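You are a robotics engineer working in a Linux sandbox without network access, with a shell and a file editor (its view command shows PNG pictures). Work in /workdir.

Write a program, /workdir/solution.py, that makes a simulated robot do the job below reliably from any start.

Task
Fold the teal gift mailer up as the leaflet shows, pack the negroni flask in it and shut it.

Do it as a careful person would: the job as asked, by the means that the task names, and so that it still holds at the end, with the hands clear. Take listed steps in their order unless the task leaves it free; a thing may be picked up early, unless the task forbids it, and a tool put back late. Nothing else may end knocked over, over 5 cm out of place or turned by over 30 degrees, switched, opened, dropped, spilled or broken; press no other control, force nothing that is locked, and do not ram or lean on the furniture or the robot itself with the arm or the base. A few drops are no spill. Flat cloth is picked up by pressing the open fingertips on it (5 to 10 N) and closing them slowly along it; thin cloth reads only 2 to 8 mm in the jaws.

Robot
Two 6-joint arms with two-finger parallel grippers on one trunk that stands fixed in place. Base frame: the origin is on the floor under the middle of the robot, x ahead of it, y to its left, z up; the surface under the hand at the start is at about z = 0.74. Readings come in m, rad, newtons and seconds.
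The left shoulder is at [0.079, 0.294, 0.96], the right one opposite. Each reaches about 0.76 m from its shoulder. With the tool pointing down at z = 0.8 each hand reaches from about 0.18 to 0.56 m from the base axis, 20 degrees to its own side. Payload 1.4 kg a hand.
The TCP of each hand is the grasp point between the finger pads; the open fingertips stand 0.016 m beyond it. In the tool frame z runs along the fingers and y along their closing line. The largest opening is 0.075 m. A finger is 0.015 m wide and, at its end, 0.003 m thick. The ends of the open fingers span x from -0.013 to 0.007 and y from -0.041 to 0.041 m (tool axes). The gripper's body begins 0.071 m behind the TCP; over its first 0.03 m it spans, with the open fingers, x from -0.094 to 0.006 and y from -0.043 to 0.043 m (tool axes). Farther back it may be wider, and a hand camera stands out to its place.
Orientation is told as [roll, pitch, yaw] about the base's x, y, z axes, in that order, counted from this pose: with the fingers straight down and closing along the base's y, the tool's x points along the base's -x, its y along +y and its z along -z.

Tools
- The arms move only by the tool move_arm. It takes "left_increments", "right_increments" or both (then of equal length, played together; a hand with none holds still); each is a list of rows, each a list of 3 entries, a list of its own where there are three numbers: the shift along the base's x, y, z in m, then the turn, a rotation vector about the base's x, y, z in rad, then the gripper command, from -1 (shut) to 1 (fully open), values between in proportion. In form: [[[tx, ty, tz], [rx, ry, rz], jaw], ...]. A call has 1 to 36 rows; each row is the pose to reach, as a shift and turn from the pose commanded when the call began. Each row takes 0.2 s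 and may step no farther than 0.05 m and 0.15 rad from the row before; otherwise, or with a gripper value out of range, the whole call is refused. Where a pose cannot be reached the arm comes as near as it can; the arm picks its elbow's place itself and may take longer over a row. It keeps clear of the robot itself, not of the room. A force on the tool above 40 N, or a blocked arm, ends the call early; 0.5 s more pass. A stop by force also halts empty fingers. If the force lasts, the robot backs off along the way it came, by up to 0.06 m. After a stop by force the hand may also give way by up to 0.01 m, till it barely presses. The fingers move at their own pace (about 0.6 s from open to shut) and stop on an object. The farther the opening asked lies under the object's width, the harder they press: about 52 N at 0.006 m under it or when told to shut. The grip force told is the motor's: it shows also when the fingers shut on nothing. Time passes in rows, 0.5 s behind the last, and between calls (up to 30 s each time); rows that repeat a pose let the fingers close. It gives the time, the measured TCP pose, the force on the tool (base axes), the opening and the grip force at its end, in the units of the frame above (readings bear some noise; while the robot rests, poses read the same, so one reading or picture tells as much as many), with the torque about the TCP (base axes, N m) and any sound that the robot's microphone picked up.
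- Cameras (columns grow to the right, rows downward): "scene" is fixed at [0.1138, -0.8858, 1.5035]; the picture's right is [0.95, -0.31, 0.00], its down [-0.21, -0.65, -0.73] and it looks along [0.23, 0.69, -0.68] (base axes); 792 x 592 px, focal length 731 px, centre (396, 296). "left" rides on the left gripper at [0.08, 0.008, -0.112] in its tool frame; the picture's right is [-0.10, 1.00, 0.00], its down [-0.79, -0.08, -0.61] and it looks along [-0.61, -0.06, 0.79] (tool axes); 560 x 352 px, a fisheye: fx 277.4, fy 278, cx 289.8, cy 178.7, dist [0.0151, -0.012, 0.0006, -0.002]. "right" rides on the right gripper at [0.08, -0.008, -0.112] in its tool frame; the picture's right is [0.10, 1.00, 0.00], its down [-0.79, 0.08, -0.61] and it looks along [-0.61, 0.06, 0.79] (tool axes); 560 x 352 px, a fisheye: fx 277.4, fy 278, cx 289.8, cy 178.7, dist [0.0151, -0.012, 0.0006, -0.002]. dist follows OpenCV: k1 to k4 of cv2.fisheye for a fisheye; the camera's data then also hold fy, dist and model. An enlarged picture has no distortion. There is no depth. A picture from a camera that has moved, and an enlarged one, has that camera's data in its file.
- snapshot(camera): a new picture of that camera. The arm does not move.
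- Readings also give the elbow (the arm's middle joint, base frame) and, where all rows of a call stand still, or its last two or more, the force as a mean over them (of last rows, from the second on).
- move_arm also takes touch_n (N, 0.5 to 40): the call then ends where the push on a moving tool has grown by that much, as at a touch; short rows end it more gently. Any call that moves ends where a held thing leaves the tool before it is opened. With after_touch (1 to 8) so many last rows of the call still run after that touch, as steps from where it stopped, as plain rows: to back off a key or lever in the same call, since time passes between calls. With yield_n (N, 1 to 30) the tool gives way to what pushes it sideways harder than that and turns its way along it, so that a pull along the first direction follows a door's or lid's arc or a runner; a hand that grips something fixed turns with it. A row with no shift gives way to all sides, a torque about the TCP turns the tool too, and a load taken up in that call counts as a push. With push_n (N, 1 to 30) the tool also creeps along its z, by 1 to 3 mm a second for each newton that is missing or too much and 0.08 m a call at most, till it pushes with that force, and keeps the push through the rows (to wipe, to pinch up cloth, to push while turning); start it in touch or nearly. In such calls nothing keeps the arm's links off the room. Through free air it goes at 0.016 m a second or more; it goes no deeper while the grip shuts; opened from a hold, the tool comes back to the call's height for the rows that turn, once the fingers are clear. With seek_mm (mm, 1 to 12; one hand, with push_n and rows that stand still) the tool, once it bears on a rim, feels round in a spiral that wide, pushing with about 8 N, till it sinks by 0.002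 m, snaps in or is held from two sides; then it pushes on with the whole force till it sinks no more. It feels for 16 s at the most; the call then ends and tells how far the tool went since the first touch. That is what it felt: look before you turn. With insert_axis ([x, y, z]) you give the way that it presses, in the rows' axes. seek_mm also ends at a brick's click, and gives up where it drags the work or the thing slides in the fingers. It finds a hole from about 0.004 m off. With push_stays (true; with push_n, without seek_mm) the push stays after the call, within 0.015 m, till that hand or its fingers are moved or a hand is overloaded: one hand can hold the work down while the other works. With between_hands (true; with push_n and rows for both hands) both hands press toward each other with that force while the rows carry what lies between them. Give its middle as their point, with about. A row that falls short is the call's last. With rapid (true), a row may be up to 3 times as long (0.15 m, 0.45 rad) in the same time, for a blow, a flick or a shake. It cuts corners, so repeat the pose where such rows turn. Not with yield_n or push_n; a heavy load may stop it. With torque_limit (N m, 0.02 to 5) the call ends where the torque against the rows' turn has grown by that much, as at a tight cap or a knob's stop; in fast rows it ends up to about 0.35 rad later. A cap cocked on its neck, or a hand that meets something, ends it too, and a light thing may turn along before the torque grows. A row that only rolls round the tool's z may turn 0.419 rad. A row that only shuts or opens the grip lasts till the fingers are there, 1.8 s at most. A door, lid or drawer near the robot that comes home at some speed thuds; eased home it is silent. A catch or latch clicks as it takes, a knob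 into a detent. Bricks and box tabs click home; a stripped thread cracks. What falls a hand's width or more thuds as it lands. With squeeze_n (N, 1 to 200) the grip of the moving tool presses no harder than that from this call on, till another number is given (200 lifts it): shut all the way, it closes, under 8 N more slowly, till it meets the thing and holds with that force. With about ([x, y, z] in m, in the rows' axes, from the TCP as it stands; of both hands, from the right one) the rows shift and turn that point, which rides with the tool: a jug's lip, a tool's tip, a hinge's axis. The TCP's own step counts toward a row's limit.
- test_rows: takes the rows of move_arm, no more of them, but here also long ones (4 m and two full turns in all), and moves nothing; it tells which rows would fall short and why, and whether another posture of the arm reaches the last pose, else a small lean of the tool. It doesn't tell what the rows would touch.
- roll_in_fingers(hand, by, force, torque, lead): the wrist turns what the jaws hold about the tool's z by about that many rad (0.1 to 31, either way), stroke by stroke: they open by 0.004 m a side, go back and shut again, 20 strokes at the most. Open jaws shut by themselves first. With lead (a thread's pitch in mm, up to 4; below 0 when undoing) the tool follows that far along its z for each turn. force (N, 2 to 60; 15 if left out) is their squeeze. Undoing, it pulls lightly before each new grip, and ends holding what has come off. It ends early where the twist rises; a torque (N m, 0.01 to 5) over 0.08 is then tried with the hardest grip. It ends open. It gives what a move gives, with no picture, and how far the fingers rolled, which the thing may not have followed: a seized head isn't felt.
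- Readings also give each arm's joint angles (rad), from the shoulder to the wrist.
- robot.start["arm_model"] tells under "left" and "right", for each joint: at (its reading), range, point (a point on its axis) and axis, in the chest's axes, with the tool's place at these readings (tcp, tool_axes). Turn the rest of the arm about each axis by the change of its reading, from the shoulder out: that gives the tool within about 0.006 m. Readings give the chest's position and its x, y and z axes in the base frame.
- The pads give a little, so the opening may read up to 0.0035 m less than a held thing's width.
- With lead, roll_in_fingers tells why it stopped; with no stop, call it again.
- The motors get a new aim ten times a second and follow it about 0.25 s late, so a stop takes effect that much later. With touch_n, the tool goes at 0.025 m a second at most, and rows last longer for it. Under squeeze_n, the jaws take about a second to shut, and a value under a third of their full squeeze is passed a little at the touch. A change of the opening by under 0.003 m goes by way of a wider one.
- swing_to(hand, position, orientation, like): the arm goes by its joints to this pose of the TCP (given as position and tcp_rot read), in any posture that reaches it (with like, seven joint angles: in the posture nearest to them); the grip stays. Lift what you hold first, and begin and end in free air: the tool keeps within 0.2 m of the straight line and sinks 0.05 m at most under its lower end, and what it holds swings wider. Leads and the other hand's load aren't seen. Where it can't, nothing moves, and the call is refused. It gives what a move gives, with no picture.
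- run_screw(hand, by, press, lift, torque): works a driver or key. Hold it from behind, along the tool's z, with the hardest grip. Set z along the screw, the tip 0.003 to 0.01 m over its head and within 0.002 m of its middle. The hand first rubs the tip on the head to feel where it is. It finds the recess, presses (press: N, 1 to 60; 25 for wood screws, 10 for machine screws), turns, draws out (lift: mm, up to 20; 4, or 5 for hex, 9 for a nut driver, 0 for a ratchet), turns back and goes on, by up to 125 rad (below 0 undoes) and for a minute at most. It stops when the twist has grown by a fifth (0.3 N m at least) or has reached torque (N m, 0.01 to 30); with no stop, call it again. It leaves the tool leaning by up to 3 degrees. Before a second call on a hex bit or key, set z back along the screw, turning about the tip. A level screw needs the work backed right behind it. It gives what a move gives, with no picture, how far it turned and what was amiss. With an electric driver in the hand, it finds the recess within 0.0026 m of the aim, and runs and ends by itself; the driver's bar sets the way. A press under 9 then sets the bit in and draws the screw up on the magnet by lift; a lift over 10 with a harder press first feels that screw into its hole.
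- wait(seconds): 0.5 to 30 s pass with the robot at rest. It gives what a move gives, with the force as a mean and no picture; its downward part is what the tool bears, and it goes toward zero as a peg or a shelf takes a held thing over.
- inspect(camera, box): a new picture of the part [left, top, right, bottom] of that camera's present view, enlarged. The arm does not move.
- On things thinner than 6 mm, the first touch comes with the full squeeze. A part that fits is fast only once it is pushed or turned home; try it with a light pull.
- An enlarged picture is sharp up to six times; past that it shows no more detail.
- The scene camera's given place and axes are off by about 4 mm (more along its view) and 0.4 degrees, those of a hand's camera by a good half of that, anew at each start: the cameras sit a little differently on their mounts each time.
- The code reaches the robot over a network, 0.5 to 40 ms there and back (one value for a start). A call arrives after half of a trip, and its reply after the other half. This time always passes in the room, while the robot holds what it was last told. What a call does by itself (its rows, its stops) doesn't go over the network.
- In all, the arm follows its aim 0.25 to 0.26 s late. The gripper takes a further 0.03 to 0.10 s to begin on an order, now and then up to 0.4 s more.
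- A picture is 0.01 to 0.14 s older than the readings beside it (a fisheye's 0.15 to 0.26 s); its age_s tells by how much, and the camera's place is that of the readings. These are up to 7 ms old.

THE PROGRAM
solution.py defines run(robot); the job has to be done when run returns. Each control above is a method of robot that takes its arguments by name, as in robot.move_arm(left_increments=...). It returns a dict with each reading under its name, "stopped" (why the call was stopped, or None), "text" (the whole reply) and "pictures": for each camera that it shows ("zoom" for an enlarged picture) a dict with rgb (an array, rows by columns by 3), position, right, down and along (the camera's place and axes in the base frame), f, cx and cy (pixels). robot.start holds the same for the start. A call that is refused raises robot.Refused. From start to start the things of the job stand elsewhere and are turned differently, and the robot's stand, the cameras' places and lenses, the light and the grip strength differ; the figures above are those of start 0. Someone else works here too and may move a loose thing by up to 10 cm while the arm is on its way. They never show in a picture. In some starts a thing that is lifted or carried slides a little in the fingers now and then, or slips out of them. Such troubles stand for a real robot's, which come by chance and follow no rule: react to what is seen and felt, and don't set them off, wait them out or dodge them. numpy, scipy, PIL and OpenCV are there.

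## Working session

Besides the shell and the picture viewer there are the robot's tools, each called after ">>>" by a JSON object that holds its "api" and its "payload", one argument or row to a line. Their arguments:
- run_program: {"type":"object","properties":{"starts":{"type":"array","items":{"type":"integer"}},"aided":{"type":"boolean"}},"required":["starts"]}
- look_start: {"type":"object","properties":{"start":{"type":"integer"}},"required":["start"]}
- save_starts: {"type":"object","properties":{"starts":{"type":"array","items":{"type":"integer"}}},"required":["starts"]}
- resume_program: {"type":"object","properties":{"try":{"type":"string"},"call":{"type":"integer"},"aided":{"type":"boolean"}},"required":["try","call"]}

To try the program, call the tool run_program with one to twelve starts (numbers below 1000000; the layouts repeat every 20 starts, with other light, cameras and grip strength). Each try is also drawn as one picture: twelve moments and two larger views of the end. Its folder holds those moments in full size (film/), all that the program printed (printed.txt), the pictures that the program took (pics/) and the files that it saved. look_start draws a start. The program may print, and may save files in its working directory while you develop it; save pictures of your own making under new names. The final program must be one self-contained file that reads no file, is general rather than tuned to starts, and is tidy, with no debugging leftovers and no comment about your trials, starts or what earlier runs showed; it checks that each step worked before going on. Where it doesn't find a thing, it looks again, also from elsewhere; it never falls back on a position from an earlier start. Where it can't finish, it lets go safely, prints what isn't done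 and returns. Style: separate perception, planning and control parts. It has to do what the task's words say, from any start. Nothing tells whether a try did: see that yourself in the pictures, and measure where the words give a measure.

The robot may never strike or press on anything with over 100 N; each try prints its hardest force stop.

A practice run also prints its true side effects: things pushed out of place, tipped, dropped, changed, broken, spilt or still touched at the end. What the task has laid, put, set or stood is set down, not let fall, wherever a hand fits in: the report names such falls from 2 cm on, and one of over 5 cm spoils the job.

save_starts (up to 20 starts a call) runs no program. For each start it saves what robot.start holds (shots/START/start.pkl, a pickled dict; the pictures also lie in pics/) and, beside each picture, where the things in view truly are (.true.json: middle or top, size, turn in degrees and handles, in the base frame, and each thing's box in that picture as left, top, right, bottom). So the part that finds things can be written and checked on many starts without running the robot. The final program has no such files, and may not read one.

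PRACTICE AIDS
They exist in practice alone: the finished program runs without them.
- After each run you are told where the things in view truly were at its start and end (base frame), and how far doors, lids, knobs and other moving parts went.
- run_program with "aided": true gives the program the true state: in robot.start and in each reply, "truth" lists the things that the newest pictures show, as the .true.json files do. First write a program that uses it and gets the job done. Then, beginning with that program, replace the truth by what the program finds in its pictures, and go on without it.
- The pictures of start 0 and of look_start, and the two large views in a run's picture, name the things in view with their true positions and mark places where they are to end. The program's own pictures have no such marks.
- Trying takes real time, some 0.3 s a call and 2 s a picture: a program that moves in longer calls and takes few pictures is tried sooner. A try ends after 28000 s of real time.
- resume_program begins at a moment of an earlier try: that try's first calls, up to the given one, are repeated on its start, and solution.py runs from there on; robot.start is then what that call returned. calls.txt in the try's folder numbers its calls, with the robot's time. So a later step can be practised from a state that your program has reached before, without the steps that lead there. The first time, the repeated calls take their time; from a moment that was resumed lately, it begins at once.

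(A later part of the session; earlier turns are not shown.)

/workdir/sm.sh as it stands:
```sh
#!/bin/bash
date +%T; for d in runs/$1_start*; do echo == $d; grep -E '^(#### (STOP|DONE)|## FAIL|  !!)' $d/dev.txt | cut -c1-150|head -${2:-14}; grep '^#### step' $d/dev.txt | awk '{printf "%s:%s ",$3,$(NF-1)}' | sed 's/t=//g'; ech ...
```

```bash
cd /workdir && ./sm.sh 078
```

```text
15:04:53
== runs/078_start0
  !! 314 move_arm ['stopped in row 1 (left hand): the held thing left the tool; the commanded pose is now the measured one']
  !! 402 move_arm ['stopped in row 1 (left hand): the held thing left the tool; the commanded pose is now the measured one']
## FAIL 424 roll_side the card does not stay folded
#### STOPPED 9 roll the left wall over the card does not stay folded
0:0 1:9 2:28 3:63 4:88 5:138 6:185 7:238 8:296 9:356 
== runs/078_start10
  !! 337 move_arm ['right hand out of reach, approached as far as the arm can: row 2 (row 2: the arm would meet the other arm; short by 0.006 m and 0.
## FAIL 337 roll_side>push an arm was stopped on its way
  !! 338 move_arm ['left hand out of reach, approached as far as the arm can: row 1 (row 1: the arm would meet the other arm; short by 0.013 m and 0.0
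## FAIL 338 roll_side>retreat an arm was stopped on its way
  !! 339 move_arm ['left hand out of reach, approached as far as the arm can: row 2 (row 2: the arm would meet the other arm; short by 0.016 m and 0.0
## FAIL 339 roll_side>retreat an arm was stopped on its way
#### STOPPED 10 roll the right wall over an arm was stopped on its way
0:0 1:9 2:32 3:73 4:98 5:150 6:198 7:250 8:309 9:368 10:468 
== runs/078_start18
## FAIL 424 roll_side the card does not stay folded
#### STOPPED 9 roll the left wall over the card does not stay folded
0:0 1:10 2:65 3:85 4:111 5:163 6:210 7:263 8:322 9:382 
== runs/078_start2
  !! 115 move_arm ['stopped in row 1 (right hand): the force on the tool passed its limit at 40 N (the readings are from after the stop); the commande
## FAIL 115 crease_front>push an arm was stopped on its way
## FAIL 313 roll_side>push a hand is blocked
## FAIL 338 roll_side>push a hand is blocked
## FAIL 363 roll_side>push a hand is blocked
## FAIL 368 roll_side the card does not stay folded
#### STOPPED 9 roll the left wall over the card does not stay folded
0:0 1:9 2:29 3:65 4:90 5:141 6:211 7:262 8:322 9:381 
== runs/078_start5
  !! 327 move_arm ['heard: click, click']
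## FAIL 374 fold_wing>survey the mailer cannot be made out
#### STOPPED 12 fold the lid's right wing the mailer cannot be made out
0:0 1:9 2:32 3:63 4:88 5:138 6:184 7:236 8:295 9:354 10:454 11:534 12:575 
== runs/078_start7
## FAIL 336 roll_side>push a hand is blocked
## FAIL 363 roll_side>push a hand is blocked
## FAIL 412 roll_side the card does not stay folded
#### STOPPED 9 roll the left wall over the card does not stay folded
0:0 1:9 2:29 3:85 4:109 5:161 6:209 7:260 8:319 9:379 
```

```bash
cd /workdir && ls && wc -l src/*.py && cat sm.sh build.sh && ls runs | tail -12
```

```text
__pycache__
a1.py
a2.py
a3.py
a4.py
a5.py
a6.py
a7.py
build.sh
cal1.pkl
dry.py
ed.py
fit.py
fl.py
geo.py
lay.pkl
lay.py
low.pkl
montage.py
pics
rect.py
runs
s1.py
s2.py
s3.py
s4.py
s5.py
s6.py
s7.py
shots
show.sh
sm.sh
solution.py
src
src_old
start0
t1.py
t2.py
t3.py
t4.py
t5.py
tool.py
    85 src/10_geom.py
   186 src/20_arm.py
   121 src/30_card.py
   157 src/40_see.py
   292 src/45_find.py
   430 src/50_plan.py
   232 src/60_ctl.py
   596 src/70_job.py
    31 src/base0.py
    64 src/card0.py
    39 src/dev.py
    31 src/e1.py
    34 src/e2.py
    22 src/e3.py
    18 src/e4.py
    20 src/e5.py
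     2 src/e6.py
    10 src/e7.py
   169 src/p.py
    58 src/q.py
     1 src/true.py
    29 src/x.py
    50 src/z.py
  2677 total
#!/bin/bash
date +%T; for d in runs/$1_start*; do echo == $d; grep -E '^(#### (STOP|DONE)|## FAIL|  !!)' $d/dev.txt | cut -c1-150|head -${2:-14}; grep '^#### step' $d/dev.txt | awk '{printf "%s:%s ",$3,$(NF-1)}' | sed 's/t=//g'; echo; done
#!/bin/bash
# build.sh [-s run call] files...
cd /workdir; S=""
if [ "$1" = -s ]; then S=$(ls runs/$2*/state_$3.pkl); echo $S; shift 3; fi
cat src/[0-9]*.py src/dev.py "$@" > solution.py
[ -n "$S" ] && python3 -c "import base64,zlib;print('STATE=%r'%base64.b64encode(zlib.compress(open('$S','rb').read())).decode())" >> solution.py
python3 -m py_compile solution.py
077_start18
077_start19
077_start2
077_start3
077_start5
077_start7
078_start0
078_start10
078_start18
078_start2
078_start5
078_start7
```

```bash
cd /workdir && cat src/70_job.py
```

```text
class Job:
    """The steps of the leaflet, each looked at afterwards and repeated if it did not take."""

    TRIES = 4
    SET_TIME = 4

    def __init__(self, robot):
        self.robot = robot
        self.arms = {s: ArmModel(robot.start, s) for s in SIDES}
        self.motion = Motion(robot, self.arms)
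        self.servos = self.motion.servos
        self.calibration = Calibration(self.arms, robot.start["pictures"]["scene"])
        self.mailer, self.flask, self.table = Mailer(FLAT_PLACE), None, None
        self.site, self.packed = np.zeros(3), False

    def steps(self):
        return ([("find the blank", self.meet_blank, ()), ("move the flask aside", self.park_flask, ()),
                 ("pull the blank into reach", self.bring_blank, ()), ("measure the arms", self.calibrate, ()),
                 ("raise the front wall", self.raise_wall, ("front",)),
                 ("crease the front wall", self.crease_front, ()),
                 ("raise the back wall", self.raise_wall, ("back",))]
                + [(f"fold the {NAME[s]} ears in", self.fold_ears, (s,)) for s in SIDES]
                + [(f"roll the {NAME[s]} wall over", self.roll_side, (s,)) for s in SIDES]
                + [("pack the flask", self.pack_flask, ())]
                + [(f"fold the lid's {NAME[s]} wing", self.fold_wing, (s,)) for s in (RIGHT, LEFT)]
                + [("fold the tuck flap", self.fold_flap, ()), ("shut the lid", self.shut_lid, ())])

    # ---- moves in the mailer's frame ----

    def placed(self, ways):
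        return {s: [goal.moved(self.mailer.frame) for goal in aims] for s, aims in ways.items()}

    def go(self, ways, *speeds, **options):
        self.motion.path(self.placed(ways), *speeds, **options)

    def travel(self, ways):
        self.go(ways, 0.13, 0.7)

    def push(self, ways, most=10):
        self.motion.follow(self.placed(ways), most)

    def swing(self, goals):
        self.motion.swing({s: goal.moved(self.mailer.frame) for s, goal in goals.items()})

    def off_by(self, side, goal):
        """How far (mm) the fingertips are from an aim, in its own terms."""
        return ((inv(self.mailer.frame) @ self.servos[side].tip()) - goal.tip)[:3, 3] * (1, side, 1) / MM

    def lift(self, side, height=85):
        now = self.servos[side].aim()
        self.motion.path({side: [Aim(shift(0, 0, z * MM) @ now.tip, now.opening) for z in (6, height)]}, 0.12)

    def hold(self, side, newtons, pull=0):
        """Press down on what lies under the fingertips, pulling it toward the robot."""
        self.motion.feel_down([side])
        self.motion.bear({side: self.mailer.frame[:3, :3] @ (-pull, 0, -newtons)})

    def check_pinch(self, side):
        if not 0.001 < self.servos[side].read_opening < 0.0045:
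            raise Failed("the fingers missed the card")

    def let_set(self):
        self.robot.wait(seconds=self.SET_TIME)

    def retreat(self):
        """Let go, and draw each hand back along its fingers and up."""
        for side, servo in self.servos.items():
            servo.relax()
            tip, opening = servo.tip(), min(max(servo.read_opening + 0.012, servo.opening), FULL_OPENING)
            back = tip @ shift(0, 0, -0.05)
            way = [tip, back, shift(0, 0, max(0, TABLE_Z + 0.1 - back[2, 3])) @ back]
            try:
                self.motion.path({side: [Aim(spot, opening) for spot in way]}, squeeze_n=200)
            except Failed:
                self.motion.path({side: [Aim(spot, opening) for spot in (tip, shift(0, 0, 0.03) @ tip)]})

    # ---- looking ----

    def sight(self, view):
        hands = [part for s, servo in self.servos.items()
                 for name, part in hand_solids(servo.tip(), servo.read_opening).items()
                 if s != view.side or name not in ("camera", "bracket", "motor")]
        return Sight(view, self.calibration.camera(view), hands)

    def look(self, *sides):
        return [self.sight(view) for view in self.motion.look(*sides)]

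    def survey(self, guesses=(), doubtful=(), sides=SIDES):
        """Look at the mailer and take over its place and its folds."""
        guesses = [self.mailer, *guesses]
        for rise in (0, 0.025, 0.05):
            self.swing({s: lookout(s, self.packed).moved(shift(0, 0, rise)) for s in sides})
            sights = self.look(*sides)
            if rise and self.mailer.folds["back"] < 20:
                place = find_blank(sights)
                guesses += [] if place is None else [Mailer(place, self.mailer.folds)]
            mailer, agreement = MailerFit(sights).find(guesses, doubtful)
            if agreement > 0.6:
                self.mailer = mailer
                return sights
            doubtful = CREASES
        raise Failed("the mailer cannot be made out")

    def fold(self, action, wanted, least, doubtful=None, sprung=(), leniency=1.5):
        """Do an action until the creases stand at the least angles, less the leniency for each repeat.

        It should give the wanted angles; sprung lists others that it may leave.
        """
        for repeat in range(self.TRIES):
            before = self.mailer
            try:
                action()
            except Failed:
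                self.retreat()
            self.survey([*map(self.mailer.folded, (wanted, *sprung)), before], doubtful or list(wanted))
            if all(self.mailer.folds[crease] >= angle - leniency * repeat for crease, angle in least.items()):
                return
        raise Failed("the card does not stay folded")

    # ---- getting ready ----

    def sight_blank(self, sights):
        """Hand the views of the flat blank to the calibration."""
        for sight in sights:
            if not self.calibration.add(sight.view):
                place = find_blank([sight])
                if place is not None:
                    self.calibration.add(sight.view, place)

    def meet_blank(self):
        sights = [self.sight(self.motion.view(s, self.robot.start)) for s in (0, *SIDES)]
        for y in (0.0, -0.1, 0.1, None):
            place = find_blank(sights)
            if place is not None:
                break
            if y is None:
                raise Failed("no flat blank is in sight")
            self.mailer = Mailer((FLAT_PLACE[0], y, 0))
            self.swing({s: lookout(s).moved(shift(0, 0, 0.06)) for s in SIDES})
            sights = self.look(0, *SIDES)
        self.calibration.new_place(place)
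        self.sight_blank(sights)
        self.calibration.solve()
        self.mailer = Mailer((np.clip(place[0] + 0.03, 0.33, 0.39), np.clip(place[1], -0.08, 0.08), 0))
        for key in ((0, 100, 130, (0, -5, 10)), (-10, 105, 90, (60, -10, 20))):
            self.swing({s: aim(s, *key, 75) for s in SIDES})
            sights += self.look(*SIDES)
            self.sight_blank(sights[-2:])
            self.calibration.solve()
        self.mailer = Mailer(self.calibration.places[-1])
        self.seek_flask(sights)
        self.table = Table([sight.from_camera(self.calibration.camera(sight.view))
                            for sight in sights if sight.view.side], self.mailer, self.flask)

    def bring_blank(self):
        for attempt in range(self.TRIES + 2):
            middle = on_table((max(self.mailer.place[0], 0.37), max(self.mailer.place[1], -0.05), 0))
            self.motion.swing({s: lookout(s).moved(middle) for s in SIDES})
            sights = self.look(*SIDES)
            place = find_blank(sights)
            if place is None:
                place = find_blank(sights + self.look(0))
            if place is None:
                raise Failed("the blank is out of sight")
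            self.mailer = Mailer(MailerFit(sights).find([Mailer(place)], ())[0].place)
            if self.lies_at(FLAT_PLACE, 0.8 + 0.15 * attempt):
                return
            try:
                self.drag_blank()
            except Failed:
                self.retreat()
        raise Failed("the blank does not follow the fingers")

    def drag_blank(self):
        """Slide the blank along under two fingertips."""
        start = self.mailer.place
        most = np.array([0.1, 0.25, 0.9])
        end = start + np.clip(wrap(FLAT_PLACE + self.site - start), -most, most)
        touches, frames = plan_drag(start, end)
        self.swing({s: touches[s].moved(shift(0, 0, 0.035)) for s in SIDES})
        self.go({s: [touches[s]] for s in SIDES})
        self.motion.feel_down(SIDES)
        self.motion.bear({s: (0, 0, -8) for s in SIDES})
        for frame in frames[1:]:
            self.motion.slide({s: frame @ touches[s].tip for s in SIDES}, 8, 0.0045 if frame is frames[-1] else 0.02)
        self.motion.bear({s: (0, 0, -3) for s in SIDES})
        self.motion.path({s: [Aim(shift(0, 0, z) @ self.servos[s].tip()) for z in (0.008, 0.05)] for s in SIDES})
        self.mailer = Mailer(end)

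    def calibrate(self):
        middle = on_table(FLAT_PLACE + 0.4 * self.site)
        for _ in range(self.TRIES):
            self.calibration.new_place(self.mailer.place)
            self.sight_blank(self.look(0, *SIDES))
            for left, right in zip(calibration_aims(LEFT), calibration_aims(RIGHT)):
                self.motion.swing({LEFT: left.moved(middle), RIGHT: right.moved(middle)})
                self.sight_blank(self.look(*SIDES))
            agreeing = self.calibration.solve()
            self.survey()
            if agreeing >= 11:
                return
        raise Failed("the views of the blank disagree")

    # ---- the flask ----

    @staticmethod
    def spot_flask(sights):
        return next((flask for flask in map(find_flask, sights) if flask is not None), None)

    def seek_flask(self, sights):
        """Look over the table until the flask is found; the views are added to the sights."""
        for x, y, yaw in ((0.4, 0.28, 0), (0.48, 0.15, -10), (0.3, 0.3, -20), (0.36, 0.15, 30)):
            self.motion.swing({LEFT: aim(LEFT, 0, 0, 215, (yaw, -20, 0), 75).moved(on_table((x, y, 0))),
                               RIGHT: lookout(RIGHT, True).moved(on_table(FLAT_PLACE * (1, -1, 0)))})
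            sights += self.look(0, LEFT)
            self.flask = self.spot_flask(sights[::-1])
            if self.flask is not None:
                return
        raise Failed("the flask is out of sight")

    def coax_flask(self):
        """Slide the flask into reach under a fingertip."""
        over, way = plan_coaxing(self.arms[LEFT], self.flask)
        self.motion.swing({LEFT: over.moved(shift(0, 0, 0.04))})
        self.motion.path({LEFT: [over]})
        self.motion.feel_down([LEFT])
        self.motion.bear({LEFT: (0, 0, -6)})
        self.motion.slide({LEFT: shift(*way) @ self.servos[LEFT].tip()}, 6, 0.02)
        self.servos[LEFT].relax()
        self.lift(LEFT, 40)
        self.flask = shift(*way) @ self.flask

    def holds_flask(self):
        return self.servos[LEFT].opening == 0 and abs(self.servos[LEFT].read_opening - FLASK_WIDTH) < 0.006

    def take_flask(self, plan):
        """Look at the flask from above it until it is where it was thought to be, then grip it."""
        for _ in range(2 * self.TRIES):
            if self.flask is None:
                self.seek_flask([])
            planned = plan(self.flask)
            if planned is None:
                self.coax_flask()
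                continue
            thought = self.flask @ planned[0]
            self.motion.swing({LEFT: flask_hover(thought)})
            self.flask = self.spot_flask(self.look(LEFT))
            planned = None if self.flask is None else plan(self.flask)
            if planned is not None:
                moved = gap(self.flask @ planned[0], thought)
                if np.linalg.norm(moved[:3]) < 0.02 and np.linalg.norm(moved[3:]) < 0.4:
                    break
        else:
            raise Failed("the flask cannot be gripped")
        take, self.flask = self.flask @ planned[0], None
        self.motion.path({LEFT: [Aim(shift(0, 0, 0.035) @ take, FULL_OPENING)]}, 0.12)
        self.motion.follow({LEFT: [Aim(shift(0, 0, 0.01) @ take, FULL_OPENING)]}, 4)
        if self.servos[LEFT].miss()[2] > 0.006:
            raise Failed("a finger met the flask")
        self.motion.path({LEFT: [Aim(take, FULL_OPENING), Aim(take)]}, 0.04, squeeze_n=200)
        if not self.holds_flask():
            raise Failed("the fingers missed the flask")
        return planned

    def set_flask_down(self, opening):
        self.motion.feel_down([LEFT], 0.004, 6, carrying=True)
        self.servos[LEFT].relax()
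        end = shift(0, 0, 0.001) @ self.servos[LEFT].tip()
        self.motion.path({LEFT: [Aim(shift(0, 0, z) @ end, opening) for z in (0, 0, 0.04)]})
        return end

    def park_flask(self):
        self.site, spots = plan_site(self.table, self.arms[LEFT].points[0])
        enough = min(flask_room(spots[-1], self.site, self.table), 0.022) - 0.012
        for _ in range(self.TRIES + 2):
            if self.flask is not None and flask_room(self.flask, self.site, self.table) > enough:
                return
            try:
                _, way = self.take_flask(lambda flask: plan_parking(self.arms[LEFT], flask, spots))
                self.motion.path({LEFT: way}, 0.1, carrying=True)
                self.motion.path({LEFT: [flask_hover(self.set_flask_down(FULL_OPENING))]}, 0.12)
                self.flask = self.spot_flask(self.look(LEFT))
            except Failed:
                self.retreat()
        raise Failed("the flask stays in the way")

    def flask_inside(self, sights):
        floor = self.mailer.frame @ shift(0, 0, THICK)
        for sight in sights:
            flask = find_flask(sight, floor, (0.075, 0.11))
            if flask is not None:
                ends = apply(inv(floor) @ flask, [(FLASK_FOOT, 0, 0), (FLASK_CAP, 0, 0)])
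                return (np.abs(ends[:, :2]) < (0.04, 0.09)).all()
        return False

    def pack_flask(self):
        self.carry(LID_PLACE, 90)
        for _ in range(self.TRIES):
            self.swing({s: aside(s) for s in SIDES})
            try:
                self.lay_flask_in(*self.take_flask(lambda flask: plan_packing(self.arms[LEFT], flask, self.mailer)))
                inside = self.flask_inside(self.look(LEFT))
                self.travel({LEFT: [aim(LEFT, -70, 110, 125, (60, -10, 10), 75)]})
            except Failed:
                inside = False
                self.retreat()
            self.packed = self.flask_inside(self.survey()) or inside
            if self.packed:
                return
        raise Failed("the flask is not in the mailer")

    def lay_flask_in(self, grip, way):
        """Carry the flask low to the mailer, see that it still sits right in the fingers, and set it in."""
        self.motion.path({LEFT: way[:2]}, 0.1, carrying=True)
        ground = self.servos[LEFT].tip() @ inv(grip)
        held = find_flask(self.look(LEFT)[0], ground, (0.13, 0.06))
        if held is None or not self.holds_flask() or abs((inv(ground) @ held)[0, 3]) > 0.014:
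            self.set_flask_down(FULL_OPENING)
            raise Failed("the flask has slid in the fingers")
        self.motion.path({LEFT: way[2:]}, 0.13, carrying=True)
        self.set_flask_down(0.066)
        self.travel({LEFT: [aim(LEFT, -8, 0, 80, (90, -7, 5), 66), aim(LEFT, -16, 30, 100, (90, -7, 0), 75)]})

    # ---- the tray ----

    def carry(self, place, angle):
        """Move the mailer by its front wall, and leave that wall at an angle."""
        for _ in range(self.TRIES):
            now, before = np.clip(self.mailer.folds["front"], 65, 90), self.mailer
            try:
                self.swing({LEFT: front_grip(now, 85, 36), RIGHT: aside(RIGHT)})
                self.go({LEFT: [front_grip(now, 24, opening) for opening in (36, 0, 0)]}, 0.1)
                self.check_pinch(LEFT)
                self.mailer = Mailer(place + self.site, {**before.folds, "front": angle})
                self.go({LEFT: [front_grip(angle, *key) for key in ((24, 0, 1.5), (24, 0), (24, 30), (85, 30))]})
            except Failed:
                self.retreat()
            self.survey([before], ["front"])
            if self.lies_at(place):
                return
        raise Failed("the mailer cannot be moved")

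    def lies_at(self, place, slack=1.0):
        return (np.abs(self.mailer.place - place - self.site) / slack < (0.012, 0.018, 7 * DEG)).all()

    def pry(self, side, at, top):
        """Push a pad on the end of a flat panel and lever it up; gives the table's felt height."""
        for _ in range(3):
            self.go({side: [at(0, 10, 25), at(0, 4, 6)]})
            self.motion.feel_down([side], newtons=7)
            table = self.off_by(side, at(0, 3, 0))[2]
            self.go({side: [at(0, -4, table - 1, 6)] + [at(0, -4, table - 1.5, 12)] * 2}, 0.04)
            self.go({side: [at(angle, -4, table, 12) for angle in (1, 2, *np.linspace(0, top, 5)[1:])]}, 0.04)
            if self.off_by(side, at(top, -4, table))[1] > -6:
                return table
            self.go({side: [at(top, 6, table + 2), at(top - 4, 16, table)]}, 0.06)
        raise Failed("the card's edge slips off the pad")

    def raise_wall(self, wall):
        ear = (wall + " ear", LEFT)

        def action():
            stroke, at = WallStroke(wall, self.mailer, WALL_PLACE + self.site), pry_ear(wall)
            self.travel({LEFT: [at(0, 10, 45)], RIGHT: over_floor(RIGHT, *stroke.HOLD[wall])})
            self.hold(RIGHT, 19)
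            if self.mailer.folds[ear] < 9:
                table = self.pry(LEFT, at, 38)
                self.robot.wait(seconds=1.5)
                self.go({LEFT: [at(38, 6, table + 2), at(34, 16, table)]}, 0.06)
            self.go({LEFT: [under_ear(wall, 64, 14), under_ear(wall, 58, 4)]}, 0.06)
            self.go({LEFT: stroke.fork()}, 0.04)
            self.go({LEFT: [stroke.clamp()] * 2})
            self.check_pinch(LEFT)
            self.lift(RIGHT, 75)
            self.swing({RIGHT: aside(RIGHT)})
            self.go({LEFT: stroke.rise()}, 0.05, 0.5)
            self.let_set()
            self.go({LEFT: stroke.ease()}, 0.05, 0.5)
            self.mailer = Mailer(stroke.place, self.mailer.folds)
            self.travel({LEFT: [aim(LEFT, TOWARD[wall] * 30 - 20, 205, 110, (0, -5, 25), 26)]})

        self.fold(action, {wall: 65 if wall == "front" else 78}, {wall: 50 if wall == "front" else 66}, [wall, ear])

    def crease_front(self):
        """Bend the front wall far over, so that it stays upright."""
        def action():
            if not self.lies_at(WALL_PLACE):
                self.carry(WALL_PLACE, 72)
            self.travel({LEFT: [aim(LEFT, -70, 120, 95, (90, -15, 30))],
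                         RIGHT: over_floor(RIGHT, 38, -5, (90, 1, 35))})
            self.hold(RIGHT, 13, 4)
            self.travel({LEFT: [aim(LEFT, -92, 30, 65, (90, -20, 35)), front_push(52, 44, 4)]})
            self.push({LEFT: [front_push(angle, 44, newtons=newtons)
                              for angle, newtons in ((78, 0), (100, 3), (120, 6), (136, 8))]}, 6)
            self.motion.bear({LEFT: self.mailer.frame[:3, :3] @ (12, 0, -17)})
            self.let_set()
            self.let_set()
            self.go({LEFT: [front_push(angle, 42, 5) for angle in (135, 115, 95, 75)]
                     + [aim(LEFT, -75, 110, 95, (90, -15, 30))]})
            self.lift(RIGHT)

        self.fold(action, {"front": 85}, {"front": 81}, ["front"] + [("front ear", s) for s in SIDES])

    def fold_ears(self, side):
        ears = {wall: (wall + " ear", side) for wall in ("back", "front")}

        def action():
            self.carry(EAR_PLACE[side], 78)
            self.go({-side: over_floor(-side, -39, 47, (90, 0, 31))}, 0.1)
            self.hold(-side, 15)
            for wall, ear in ears.items():
                if self.mailer.folds[ear] < 58:
                    come, around, leave = ear_ways(side, wall)
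                    self.travel({side: come})
                    self.push({side: around})
                    self.let_set()
                    self.travel({side: leave})
            self.lift(-side)

        self.fold(action, dict.fromkeys(ears.values(), 73), dict.fromkeys(ears.values(), 58))

    def roll_side(self, side):
        """Raise a side wall and roll it over the ears. Until one is done, the back wall needs a prop."""
        outer, top, inner = (("outer", side), ("top", side), ("inner", side))
        loose = self.mailer.folds["outer", -side] < 80

        def action():
            self.carry(ROLL_PLACE[side], 90)
            if self.mailer.folds[outer] > 8:
                self.survey(doubtful=[top, inner])
            self.travel({side: [aim(side, -25, 200, 110, (0, -16, 15), 30)],
                         -side: over_floor(-side, -15, 40, (0, -23, 6))})
            self.hold(-side, 17)
            folds = self.mailer.folds
            if folds[top] + folds[inner] > 65:
                approach, raising, rolling = reroll_ways(side, folds[outer], folds[top] + folds[inner])
            else:
                approach, raising, rolling = roll_ways(side)
                if folds[outer] < 30:
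                    self.raise_side(side)
                    approach = approach[-1:]
            self.go({side: approach})
            if loose:
                self.lift(-side)
                self.go({-side: [back_prop(-side, 77, *key) for key in ((40, 45), (40,), (0,), (0,))]}, 0.1)
                self.check_pinch(-side)
                self.go({-side: [back_prop(-side, 79, 0).pressing(8)]})
            self.push({side: raising})
            if loose:
                self.go({-side: [back_prop(-side, angle, 0).pressing(8) for angle in (86, 94)]})
            self.push({side: rolling}, 12)
            self.lock_side(side)
            if loose:
                self.go({-side: [back_prop(-side, 95, 40), back_prop(-side, 95, 40, 60)]}, 0.1)
            else:
                self.lift(-side)
            self.seat_side(side)

        square = dict.fromkeys(("front", "back", ("front ear", side), ("back ear", side), outer), 89)
        self.fold(action, {**square, top: 86, inner: 93}, {outer: 80}, ["back", "front", outer],
                  [{outer: 50, top: 42, inner: 62}, {outer: 45, top: 26, inner: 6}])

    def raise_side(self, side):
        top, inner, at = ("top", side), ("inner", side), pry_side(side)
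        for _ in range(3):
            if self.mailer.folds[top] + self.mailer.folds[inner] > 14:
                break
            self.travel({side: [at(0, 10, 40)]})
            table = self.pry(side, at, 40)
            self.go({side: [at(bend, -4, table, newtons) for bend, newtons in ((52, 8), (64, 6), (74, 4))]}, 0.04)
            self.robot.wait(seconds=2)
            self.go({side: [at(60, -4, 0), at(45, -2, 0), at(35, 20, 0)]})
            self.survey([self.mailer.folded({top: 15, inner: 15})], [top], [side])
        else:
            raise Failed("the side wall stays flat")
        self.travel({side: [aim(side, -18, 230, 50, (0, -20, 40))]})
        self.go({side: [roll_push(side, 0, 8, 66, 45)]})
        self.push({side: [roll_push(side, *key) for key in (
            (0, 11, 38, 45), (8, 24, 37, 45), (25, 36, 37, 42), (50, 42, 37, 35), (70, 48, 37, 28),
            (86, 50, 37, 20))]})
        self.let_set()
        self.go({side: [roll_push(side, 65, 35, 37, 30)]})

    def lock_side(self, side):
        """Pinch inner and outer wall together, and wipe down them until the tabs click."""
        self.push({side: [roll_pinch(side, 20, 32), roll_pinch(side, 10, 38)]}, 6)
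        self.motion.clicks = 0
        for openings in ((26, 14, 0, 0), (14, 0, 0), (14, 0, 0)):
            self.go({side: [roll_pinch(side, 10, opening) for opening in openings]}, 0.03)
            if self.servos[side].read_opening < 0.0105:
                break
        for squeeze in (8, 11, 13):
            self.go({side: [roll_pinch(side, 10, 0)] * 5}, squeeze_n=squeeze)
            self.go({side: [roll_pinch(side, z, 0).pressing(share * squeeze)
                            for z, share in ((8, 1), (6, 1.75), (5, 2), (5, 2))]}, 0.01)
            if self.motion.clicks:
                break
            self.go({side: [roll_pinch(side, z, 13) for z in (6, 6, 6, 10)]}, 0.02, squeeze_n=200)
            self.go({side: [roll_pinch(side, 10, 0)] * 2})
        self.go({side: [roll_pinch(side, 4, 0).pressing(10)] * 5}, squeeze_n=4)
        self.go({side: [aim(side, u, 89.8, z, (0, -22, 0), opening)
                        for u, z, opening in ((-18, 6, 16), (-18, 9, 60), (-35, 90, 60))]}, squeeze_n=200)

    def seat_side(self, side):
        if self.motion.clicks:
            above, near, on = (aim(side, -18, 88, z, (0, -22, 5)) for z in (85, 60, 57))
            self.go({side: [above, near] + [on.pressing(10)] * 8 + [above]})

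    # ---- the lid ----

    def fold_wing(self, side):
        """Pinch a wing and bend it so far that it stays square to the lid."""
        def action():
            if not self.lies_at(LID_PLACE):
                self.carry(LID_PLACE, 90)
            start = np.clip(self.mailer.folds["wing", side], 0, 85)
            self.travel({side: [aim(side, -25, 150, 170, (90, -8, 35), 60), wing_pinch(side, start, 60, 20, 20)],
                         -side: [aim(-side, -55, 135, 80, (15, -12, 35)), wing_stop(-side, 112, 40)]})
            self.go({side: [wing_pinch(side, start, opening) for opening in (60, 0, 0)],
                     -side: [wing_stop(-side)]}, 0.1)
            self.check_pinch(side)
            angles, place = np.linspace(start, 150, 11)[1:], LID_PLACE + self.site
            self.go(wing_turn(side, self.mailer, place, zip(angles, np.linspace(0, 1.3, 10).clip(0, 1))))
            self.let_set()
            self.go(wing_turn(side, self.mailer, place, ((140, 0.5), (130, 0), (108, 0), (90, 0))))
            self.go({side: [wing_pinch(side, 90, 30), wing_pinch(side, 90, 30, 0, 50)],
                     -side: [wing_stop(-side), aim(-side, -55, 135, 80, (15, -12, 35))]})
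            self.travel({side: [aim(side, -55, 130, 175, (0, -22, 10), 30)]})

        self.fold(action, {("wing", side): 87}, {("wing", side): 81})

    def fold_flap(self):
        def action():
            if not self.lies_at(LID_PLACE):
                self.carry(LID_PLACE, 90)
            start = np.clip(self.mailer.folds["flap"], 0, 60)
            self.travel({LEFT: [aim(LEFT, -30, 120, 215, (60, -12, 25), 60), flap_pinch(start, start - 1, 60, off=40)],
                         RIGHT: [aside(RIGHT)]})
            self.go({LEFT: [flap_pinch(start, start - 3, *key) for key in ((60,), (0,), (0, 10))]}, 0.1)
            self.check_pinch(LEFT)
            self.go({LEFT: [flap_pinch(angle, angle - 3, 0, 11) for angle in np.linspace(start, 70, 5)[1:]]})
            for angle, opening in ((85, 12), (105, 16), (128, 20)):
                self.go({LEFT: [flap_pinch(angle, 64, opening, 8, before=4)]})
            self.let_set()
            self.go({LEFT: [flap_pinch(100, 66, 24, before=8, lid=0), flap_pinch(70, 66, 34, lid=0),
                            flap_pinch(70, 58, 34, off=40, lid=0)]})
            self.travel({LEFT: [aim(LEFT, -55, 110, 200, (60, -25, 25), 34)]})

        self.fold(action, {"flap": 58}, {"flap": 46})

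    def shut_lid(self):
        """Lower the lid, squeeze the flap in behind the front wall and press the lid home."""
        def action():
            if not self.lies_at(LID_PLACE) and self.mailer.folds["lid"] < 10:
                self.carry(LID_PLACE, 90)
            start, flap = min(self.mailer.folds["lid"] - 6, 40), self.mailer.folds["flap"]
            wall = [aim(RIGHT, -5, v, z, (0, 0, 33)) for v, z in ((135, 100), (100, 80), (89, 68))]
            self.travel({LEFT: [aim(LEFT, -40, 100, 230, (70, -15, 30), 72), lid_push(start, -60, 0, 75, 14),
                                lid_push(start, 16, -5, 75, 10)], RIGHT: wall})
            self.hold(RIGHT, 19)
            try:
                self.push({LEFT: [lid_push(*key) for key in ((5, 17, -8), (20, 17, -12), (35, 19, -16), (47, 24, -18))
                                  if key[0] > start]}, 6)
                self.go({LEFT: [lid_corner(47, flap)]})
                self.push({LEFT: [lid_corner(*key) for key in (
                    (47, 75), (47, 95), (47, 110), (48, 116), (50, 116), (53, 116), (58, 116), (63, 114),
                    (69, 111), (75, 107, 28), (79, 100, 21))]}, 7)
                self.push({LEFT: [lid_push(82, 25, 28, 46), lid_push(85, 22, 14, 60), lid_push(88, 22, 10),
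                                  lid_push(90, 22, 10).pressing(10)]}, 7)
            except Failed:
                self.servos[LEFT].relax()
                self.lift(LEFT, 125)
                raise
            self.let_set()
            self.go({LEFT: [lid_push(90, 22, 10, off=10), lid_push(90, 22, 10, off=90)]})
            self.lift(RIGHT, 60)

        self.fold(action, {"back": 91, "lid": 91, "flap": 88}, {"lid": 85, "flap": 80}, leniency=0)


def run(robot):
    job = Job(robot)
    steps = job.steps()
    for index, (_, step, arguments) in enumerate(steps):
        try:
            step(*arguments)
        except (Failed, robot.Refused) as trouble:
            print(f"Stopped: {trouble}. Not done: {'; '.join(name for name, _, _ in steps[index:])}.")
            try:
                job.retreat()
            except (Failed, robot.Refused):
                print("The hands could not be drawn back.")
            return
    print("The mailer is folded, packed and shut.")
```

```bash
cd /workdir && cat src/dev.py src/z.py src/true.py; cat src/60_ctl.py
```

```text
import faulthandler,sys,traceback
np.set_printoptions(precision=1,suppress=True,linewidth=220)
SHORT={'front wall':'front','back wall':'back','lid':'lid','tuck flap':'flap'}
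for _s in SIDES:
    for a,b in(('front ear','front ear'),('back ear','back ear'),('lid wing','wing'),('outer wall','outer'),('wall top','top'),('inner wall','inner')): SHORT[NAME[_s]+' '+a]=(b,_s)
def nm(k): return k if isinstance(k,str) else ('L' if k[1]>0 else 'R')+k[0].replace('front ','f').replace('back ','b')
def ff(d): return ' '.join(f'{nm(k)}={v:.1f}' if abs(v)<10 else f'{nm(k)}={v:.0f}' for k,v in d.items())
class Dev:
    def __init__(s,robot,limit=1500):
        s.r=robot;s.start=robot.start;s.Refused=robot.Refused;s.t0=time.time();s.limit=limit;s.n=0;s.folds={};s.things={};s.log=[];s.f=open('dev.txt','w');s.t=0;s.fresh={}
        s.note(robot.start);s.arm()
    def arm(s): faulthandler.dump_traceback_later(400,exit=True,file=s.f)
    def p(s,*a): print(*a,file=s.f,flush=True)
    def note(s,o):
        s.fresh={}
        for t in o.get('truth') or []:
            s.things[t['name']]=t
            if t['name'][17:] in SHORT: s.fresh[SHORT[t['name'][17:]]]=t['now']
        s.folds.update(s.fresh);s.t=o.get('time',s.t)
    def place(s):
        m=s.things['teal gift mailer'];return np.r_[m['centre'][:2],(m['yaw']+90)*DEG]
    def __getattr__(s,name):
        def call(**k):
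            if time.time()-s.t0>s.limit: raise SystemExit('dev time limit')
            s.arm();o=getattr(s.r,name)(**k);s.n+=1;s.note(o)
            t=[x for x in o['text'].split('\n') if x and not x.startswith(('left_','right_','chest','time','stops so','taken')) and 'allow a turn' not in x and 'its own' not in x]
            if t: s.p('  !!',s.n,name,t)
            return o
        return call
class _P(pickle.Pickler):
    def persistent_id(s,o): return o.__name__ if isinstance(o,type) and globals().get(o.__name__) is o else ('DEV' if isinstance(o,Dev) else None)
def save_state(D,obj):
    _P(open(f'state_{D.n}.pkl','wb')).dump((obj,D.n,D.folds,D.things));D.p('== checkpoint',D.n)
def load_state(D,path):
    class U(pickle.Unpickler):
        def persistent_load(s,n): return D if n=='DEV' else globals()[n]
    import io,base64,zlib
    obj,D.n,D.folds,D.things=U(io.BytesIO(zlib.decompress(base64.b64decode(path))) if len(path)>300 else open(path,'rb')).load();return obj
STATE=None
STATE=None;STOP=99;TRUE=False;SAVE=True
import gzip
def dump(name,obj):
    if SAVE: pickle.dump(obj,open(name,'wb'))
def pack_s(s): return (dict({k:v for k,v in s.view.picture.items() if k!='rgb'}),cv2.imencode('.png',np.uint8(s.view.rgb))[1].tobytes(),s.view.side,inv(s.to_camera),[(v.tip(),v.read_opening) for v in J.servos.values()])
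def pl(p): return '(%.0f,%.0f,%.1f)'%(p[0]/MM,p[1]/MM,p[2]/DEG)
def where(): return '>'.join(f.name for f in traceback.extract_stack() if f.filename==where.__code__.co_filename and f.name not in('run','where','play','_play','path','follow','fold','action','go','_find','_fail','__init__'))
def hooks():
    play0,find0,solve0,flask0=Motion.play,MailerFit.find,Calibration.solve,find_flask
    def _play(s,rows,**k):
        try: play0(s,rows,**k)
        finally:
            B=J.mailer.frame;x=''
            for d in rows:
                v=s.servos[d];m=lambda p:','.join('%.0f'%a for a in p)
                x+=f" {NAME[d][0]}[{m((inv(B)@v.tip())[:3,3]/MM*[1,d,1])}] e[{m(B[:3,:3].T@v.miss()/MM*[1,d,1])}] F[{m(s.reply[NAME[d]+'_wrist_force'])}] o{v.read_opening/MM:.1f}"
            ch={k:v for k,v in D.fresh.items() if abs(v-D.shown.get(k,0))>1.9};D.shown.update(ch)
            t=D.things.get('teal gift mailer')
            D.p(D.n,where().split('>',1)[-1],x,*(['|',ff(ch),pl(D.place()),'tilt%d'%t['tilt']*(t['tilt']>1)] if t else []))
    def _find(s,guesses,doubtful):
        t=time.time();m,a=find0(s,guesses,doubtful);tr=(D.place(),dict(D.folds)) if 'teal gift mailer' in D.things else None
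        dump(f'fit_{D.n:03d}.pkl',([pack_s(x) for x in s.sights],[(g.place,g.folds) for g in guesses],list(doubtful),tr))
        D.p('##',D.n,'fit',pl(m.place),ff({k:v for k,v in m.folds.items() if abs(v)>3}),'a=%.2f %.0fs'%(a,time.time()-t))
        if tr:
            D.p('##   true',pl(m.place-tr[0]),ff({k:v for k,v in tr[1].items() if abs(v-m.folds[k])>3}))
            if TRUE:
                if max(map(abs,tr[1].values()))<3: J.G=m.frame@inv(on_table(tr[0]))
                F=J.G@on_table(tr[0]);p=np.r_[F[:2,3],np.arctan2(F[1,0],F[0,0])]
                return Mailer(m.place if (np.abs(m.place-p)<(.0025,.0025,.025)).all() else p,tr[1]),1
        return m,a
    def _solve(s):
        n=solve0(s);D.p('## cal',n,np.round(s.scores).astype(int),pl(s.places[-1]));return n
    def _flask(sight,*a):
        f=flask0(sight,*a);dump(f'flask_{D.n:03d}_{sight.view.side}.pkl',(pack_s(sight),a))
        D.p('## flask',sight.view.side,None if f is None else pl([*f[:2,3],np.arctan2(f[1,0],f[0,0])]));return f
    def _fail(s,*a): Exception.__init__(s,*a);D.p('## FAIL',D.n,where(),*a)
    Motion.play,MailerFit.find,Calibration.solve,Failed.__init__=_play,_find,_solve,_fail;globals()['find_flask']=_flask
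def run(robot):
    global D,J
    D=Dev(robot,5000);D.shown={};k=0
    if STATE: J,k=load_state(D,STATE)
    else: J=Job(D)
    hooks();steps=J.steps()
    for i in range(k,min(STOP,len(steps))):
        D.p('#### step',i,steps[i][0],'t=%.0f real=%.0f'%(D.t,time.time()-D.t0))
        try: steps[i][1](*steps[i][2])
        except Exception as e:
            D.p('#### STOPPED',i,steps[i][0],e if isinstance(e,Failed) else traceback.format_exc());D.snapshot(camera='scene');return
        save_state(D,(J,i+1))
    D.p('#### DONE t=%.0f real=%.0f'%(D.t,time.time()-D.t0))
TRUE=True
# =============================================================================
# Control
# =============================================================================

class Servo:
    """Turns aims into commands for one arm, allowing for its softness and friction."""

    STIFFNESS = np.array([250.0, 300, 250, 28, 23, 6])
    FRICTION = np.array([0.1, 0.3, 0.3, 0.55, 0.55, 0.65]) * DEG

    def __init__(self, model, start):
        self.model, self.side = model, model.side
        self.joints = model.rest
        self.read(start)
        self.command = read_pose(start, self.side)
        self.wanted = self.joints
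        self.opening, self.force, self.trim = FULL_OPENING, np.zeros(3), 0.0
        self.sliding = np.zeros(6)
        self.lag = np.c_[self.FRICTION, np.zeros(6)]
        self.lag_doubt = np.array([np.diag([0.25 * DEG, 0.5 * DEG]) ** 2] * 6)

    def read(self, reply):
        name = NAME[self.side]
        rough = np.array(reply[name + "_joint angles"])[REAL_JOINTS]
        fine = self.model.solve(read_pose(reply, self.side), rough, self.model.read_tcp)
        self.joints = rough if fine is None else fine
        self.read_opening = reply[name + "_opening"]
        self.read_force = np.array(reply[name + "_wrist_force"])

    def tip(self):
        return self.model.tip(self.joints)

    def aim(self):
        return Aim(self.model.tip(self.wanted), self.opening, self.force, self.wanted, self.trim)

    def commands(self, aims):
        """The TCP poses to command for a run of aims."""
        poses, last = [], self.joints
        for aim in aims:
            self.sliding = np.clip(self.sliding + (aim.joints - last) / (0.1 * DEG), -1, 1)
            torque = self.model.jacobian(aim.joints)[:3].T @ aim.force
            joints = aim.joints + aim.trim + torque / self.STIFFNESS + self.lag[:, 0] * self.sliding + self.lag[:, 1]
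            self.sent = np.clip(joints, self.model.low + 0.01, self.model.high - 0.01)
            poses.append(self.model.read_tcp(self.sent))
            last = aim.joints
        self.wanted, self.opening, self.force, self.trim = aim.joints, aim.opening, aim.force, aim.trim
        return poses

    def learn(self):
        """Update friction and bias from where a move through free air came to rest.

        A wide miss without a load means that a stop has shifted the robot's command.
        """
        if np.linalg.norm(self.miss()) > 0.008:
            if np.linalg.norm(self.read_force) < 8:
                self.command = self.model.read_tcp(self.sent + self.joints - self.wanted)
            return
        for i in np.flatnonzero(np.abs(self.sliding) == 1):
            row = np.array([self.sliding[i], 1.0])
            gain = self.lag_doubt[i] @ row / (row @ self.lag_doubt[i] @ row + (0.25 * DEG) ** 2)
            surprise = self.sent[i] - self.joints[i] - row @ self.lag[i]
            self.lag[i] += gain * np.clip(surprise, -DEG, DEG)
            self.lag_doubt[i] += np.diag([0, 0.04 * DEG]) ** 2 - np.outer(gain, row @ self.lag_doubt[i])

    def miss(self):
        return (self.tip() - self.model.tip(self.wanted))[:3, 3]

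    def next_trim(self, most):
        """The trim that makes up for the present miss, pressing by `most` newtons at the most."""
        levers = self.model.jacobian(self.joints)[:3]
        give = levers.T / self.STIFFNESS[:, None]
        force = np.linalg.solve(levers @ give, levers @ (self.trim * np.ones(6)))
        force -= 0.8 * np.linalg.solve(levers @ give + 0.0006 * np.eye(3), self.miss())
        return give @ force * min(1, most / (np.linalg.norm(force) + 1e-9))

    def relax(self):
        self.wanted, self.force, self.trim = self.joints, np.zeros(3), 0.0


class Motion:
    """Plays paths of aims on one arm or on both together."""

    ROW_TIME = 0.2
    JAW_STEP = 0.0035
    BLOCKED = 22

    def __init__(self, robot, arms):
        self.robot = robot
        self.servos = {s: Servo(arms[s], robot.start) for s in SIDES}
        self.reply = robot.start
        self.clicks = 0

    def play(self, rows, carrying=False, **options):
        """Run one aim a row; rows maps a side to its aims, with their joints solved."""
        steps, sides, slips = self.steps(rows), list(rows), 0
        while steps:
            chunk = steps[:36]
            self.reply = self.robot.move_arm(**{NAME[s] + "_increments": self.increments(s, chunk) for s in sides},
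                                             **options)
            done, text = len(chunk), self.reply["text"]
            self.clicks += text.count("click")
            for s, servo in self.servos.items():
                servo.read(self.reply)
                servo.command = chunk[-1][s][0]
                if self.reply["stopped"] or NAME[s] + " hand out of reach" in text:
                    servo.command = read_pose(self.reply, s)
            if self.reply["stopped"] or "out of reach" in text:
                row = re.search(r"stopped in row (\d+).*left the tool", text)
                if carrying or not row or slips > 5:
                    for servo in self.servos.values():
                        servo.relax()
                    raise Failed("an arm was stopped on its way")
                done, sides, slips = int(row[1]) - 1, SIDES, slips + 1
            steps = steps[done:]

    def steps(self, rows):
        """For each row, each hand's command and opening; long rows are split."""
        count = max(len(aims) for aims in rows.values())
        poses = {s: [servo.command] * (count + 1) for s, servo in self.servos.items()}
        openings = {s: [servo.opening] * count for s, servo in self.servos.items()}
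        for s, aims in rows.items():
            aims = aims + aims[-1:] * (count - len(aims))
            poses[s][1:], openings[s] = self.servos[s].commands(aims), [aim.opening for aim in aims]
        steps = []
        for i in range(count):
            gaps = np.array([gap(poses[s][i + 1], poses[s][i]) for s in SIDES])
            parts = 1 + int(max(np.linalg.norm(gaps[:, :3], axis=1).max() / 0.049,
                                np.linalg.norm(gaps[:, 3:], axis=1).max() / 0.148))
            steps += [{s: (blend(poses[s][i], poses[s][i + 1], (k + 1) / parts), openings[s][i]) for s in SIDES}
                      for k in range(parts)]
        return steps

    def increments(self, side, steps):
        moves = [(gap(step[side][0], self.servos[side].command), step[side][1]) for step in steps]
        return [[move[:3].tolist(), move[3:].tolist(), float(np.clip(2 * opening / FULL_OPENING - 1, -1, 1))]
                for move, opening in moves]

    def path(self, ways, speed=0.08, turn_speed=0.6, **options):
        """Straight lines through aims; ways maps a side to its list of them."""
        last = {s: self.servos[s].aim() for s in ways}
        joints = {s: last[s].joints for s in ways}
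        rows = {s: [] for s in ways}
        for leg in range(max(len(aims) for aims in ways.values())):
            goal = {s: aims[min(leg, len(aims) - 1)] for s, aims in ways.items()}
            seconds = max(max(np.linalg.norm(gap(goal[s].tip, last[s].tip)[:3]) / speed,
                              np.linalg.norm(gap(goal[s].tip, last[s].tip)[3:]) / turn_speed,
                              np.linalg.norm(goal[s].force - last[s].force) / 20,
                              abs(goal[s].opening - last[s].opening) / 0.1) for s in ways)
            count = max(1, int(np.ceil(seconds / self.ROW_TIME - 0.2)))
            for s in ways:
                a, b, model = last[s], goal[s], self.servos[s].model
                notches = max(1, int(abs(b.opening - a.opening) / self.JAW_STEP))
                for part in np.arange(1, count + 1) / count:
                    tip = blend(a.tip, b.tip, part)
                    joints[s] = model.reach(tip, joints[s])
                    opening = a.opening + round(part * notches) / notches * (b.opening - a.opening)
                    rows[s].append(Aim(tip, opening, a.force + part * (b.force - a.force), joints[s],
                                       a.trim + part * (b.trim - a.trim)))
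            last = goal
        self.play(rows, **options)

    def follow(self, ways, most=10, speed=0.06, **options):
        """Like path, but aim by aim, making up for what the work pushes the hands off their way."""
        for leg in range(max(len(aims) for aims in ways.values())):
            goals = {s: aims[min(leg, len(aims) - 1)] for s, aims in ways.items()}
            self.path({s: [Aim(aim.tip, aim.opening, aim.force, trim=self.servos[s].next_trim(most))]
                       for s, aim in goals.items()}, speed, **options)
            if any(np.linalg.norm(self.servos[s].read_force + goals[s].force) > self.BLOCKED for s in goals):
                raise Failed("a hand is blocked")

    def feel_down(self, sides, first=0.005, newtons=4, **options):
        """Lower these hands in small steps until each of them bears on something."""
        free = {s: min(self.servos[s].read_force[2], 4) for s in sides}
        for step in [first] + [0.003] * 8:
            aims = {s: self.servos[s].aim() for s in free}
            self.path({s: [Aim(shift(0, 0, -step) @ aim.tip, aim.opening, trim=aim.trim)]
                       for s, aim in aims.items()}, 0.03, **options)
            free = {s: force for s, force in free.items()
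                    if self.servos[s].read_force[2] < force + newtons and self.servos[s].miss()[2] < 0.007}
            if not free:
                return
        raise Failed("there is nothing under the fingers")

    def bear(self, forces):
        """Bear on the work with these forces, from where the hands are."""
        for s in forces:
            self.servos[s].relax()
        self.path({s: [Aim(self.servos[s].tip(), self.servos[s].opening, force)] for s, force in forces.items()})

    def slide(self, tips, newtons, near):
        """Bear down and draw the work along, pulling harder until the fingertips are near these poses."""
        pulls = {s: np.zeros(3) for s in tips}
        for most in (5.5, 9, 11, 12):
            behind = {s: (tip - self.servos[s].tip())[:3, 3] for s, tip in tips.items()}
            if all(np.linalg.norm(way[:2]) < near for way in behind.values()):
                return
            for s, way in behind.items():
                pulls[s][:2] += way[:2] / 0.0035
                pulls[s] *= min(1, most / (np.linalg.norm(pulls[s]) + 1e-9))
            self.path({s: [Aim(shift(0, 0, -behind[s][2]) @ tip, 0, pulls[s] - (0, 0, newtons))]
                       for s, tip in tips.items()})

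    def swing(self, goals):
        """Go through free air by the joints; goals maps a side to its aim."""
        ends, count = {}, 2
        for s, goal in goals.items():
            servo = self.servos[s]
            ends[s] = servo.model.reach(goal.tip)
            move = gap(goal.tip, servo.aim().tip)
            count = max(count, 2 + int(max(np.linalg.norm(move[:3]) / 0.04, np.linalg.norm(move[3:]) / 0.13,
                                           np.abs(ends[s] - servo.wanted).max() / 0.14)))
        parts = np.r_[np.arange(1, count) / (count - 0.8), 1]
        self.play({s: [Aim(None, goal.opening, joints=ends[s] * part + self.servos[s].wanted * (1 - part))
                       for part in parts] for s, goal in goals.items()})
        for s in goals:
            self.servos[s].learn()

    def look(self, *sides):
        """New views from these cameras, once the arms have come to rest."""
        time.sleep(0.4)
        return [self.view(s, self.robot.snapshot(camera=NAME.get(s, "scene"))) for s in sides]

    def view(self, side, reply):
        picture = reply["pictures"][NAME.get(side, "scene")]
        if not side:
            return View(picture, 0)
        servo = self.servos[side]
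        joints = servo.model.solve(camera_pose(picture) @ inv(servo.model.mount), servo.joints,
                                   servo.model.read_tcp)
        return View(picture, side, servo.joints if joints is None else joints)
```

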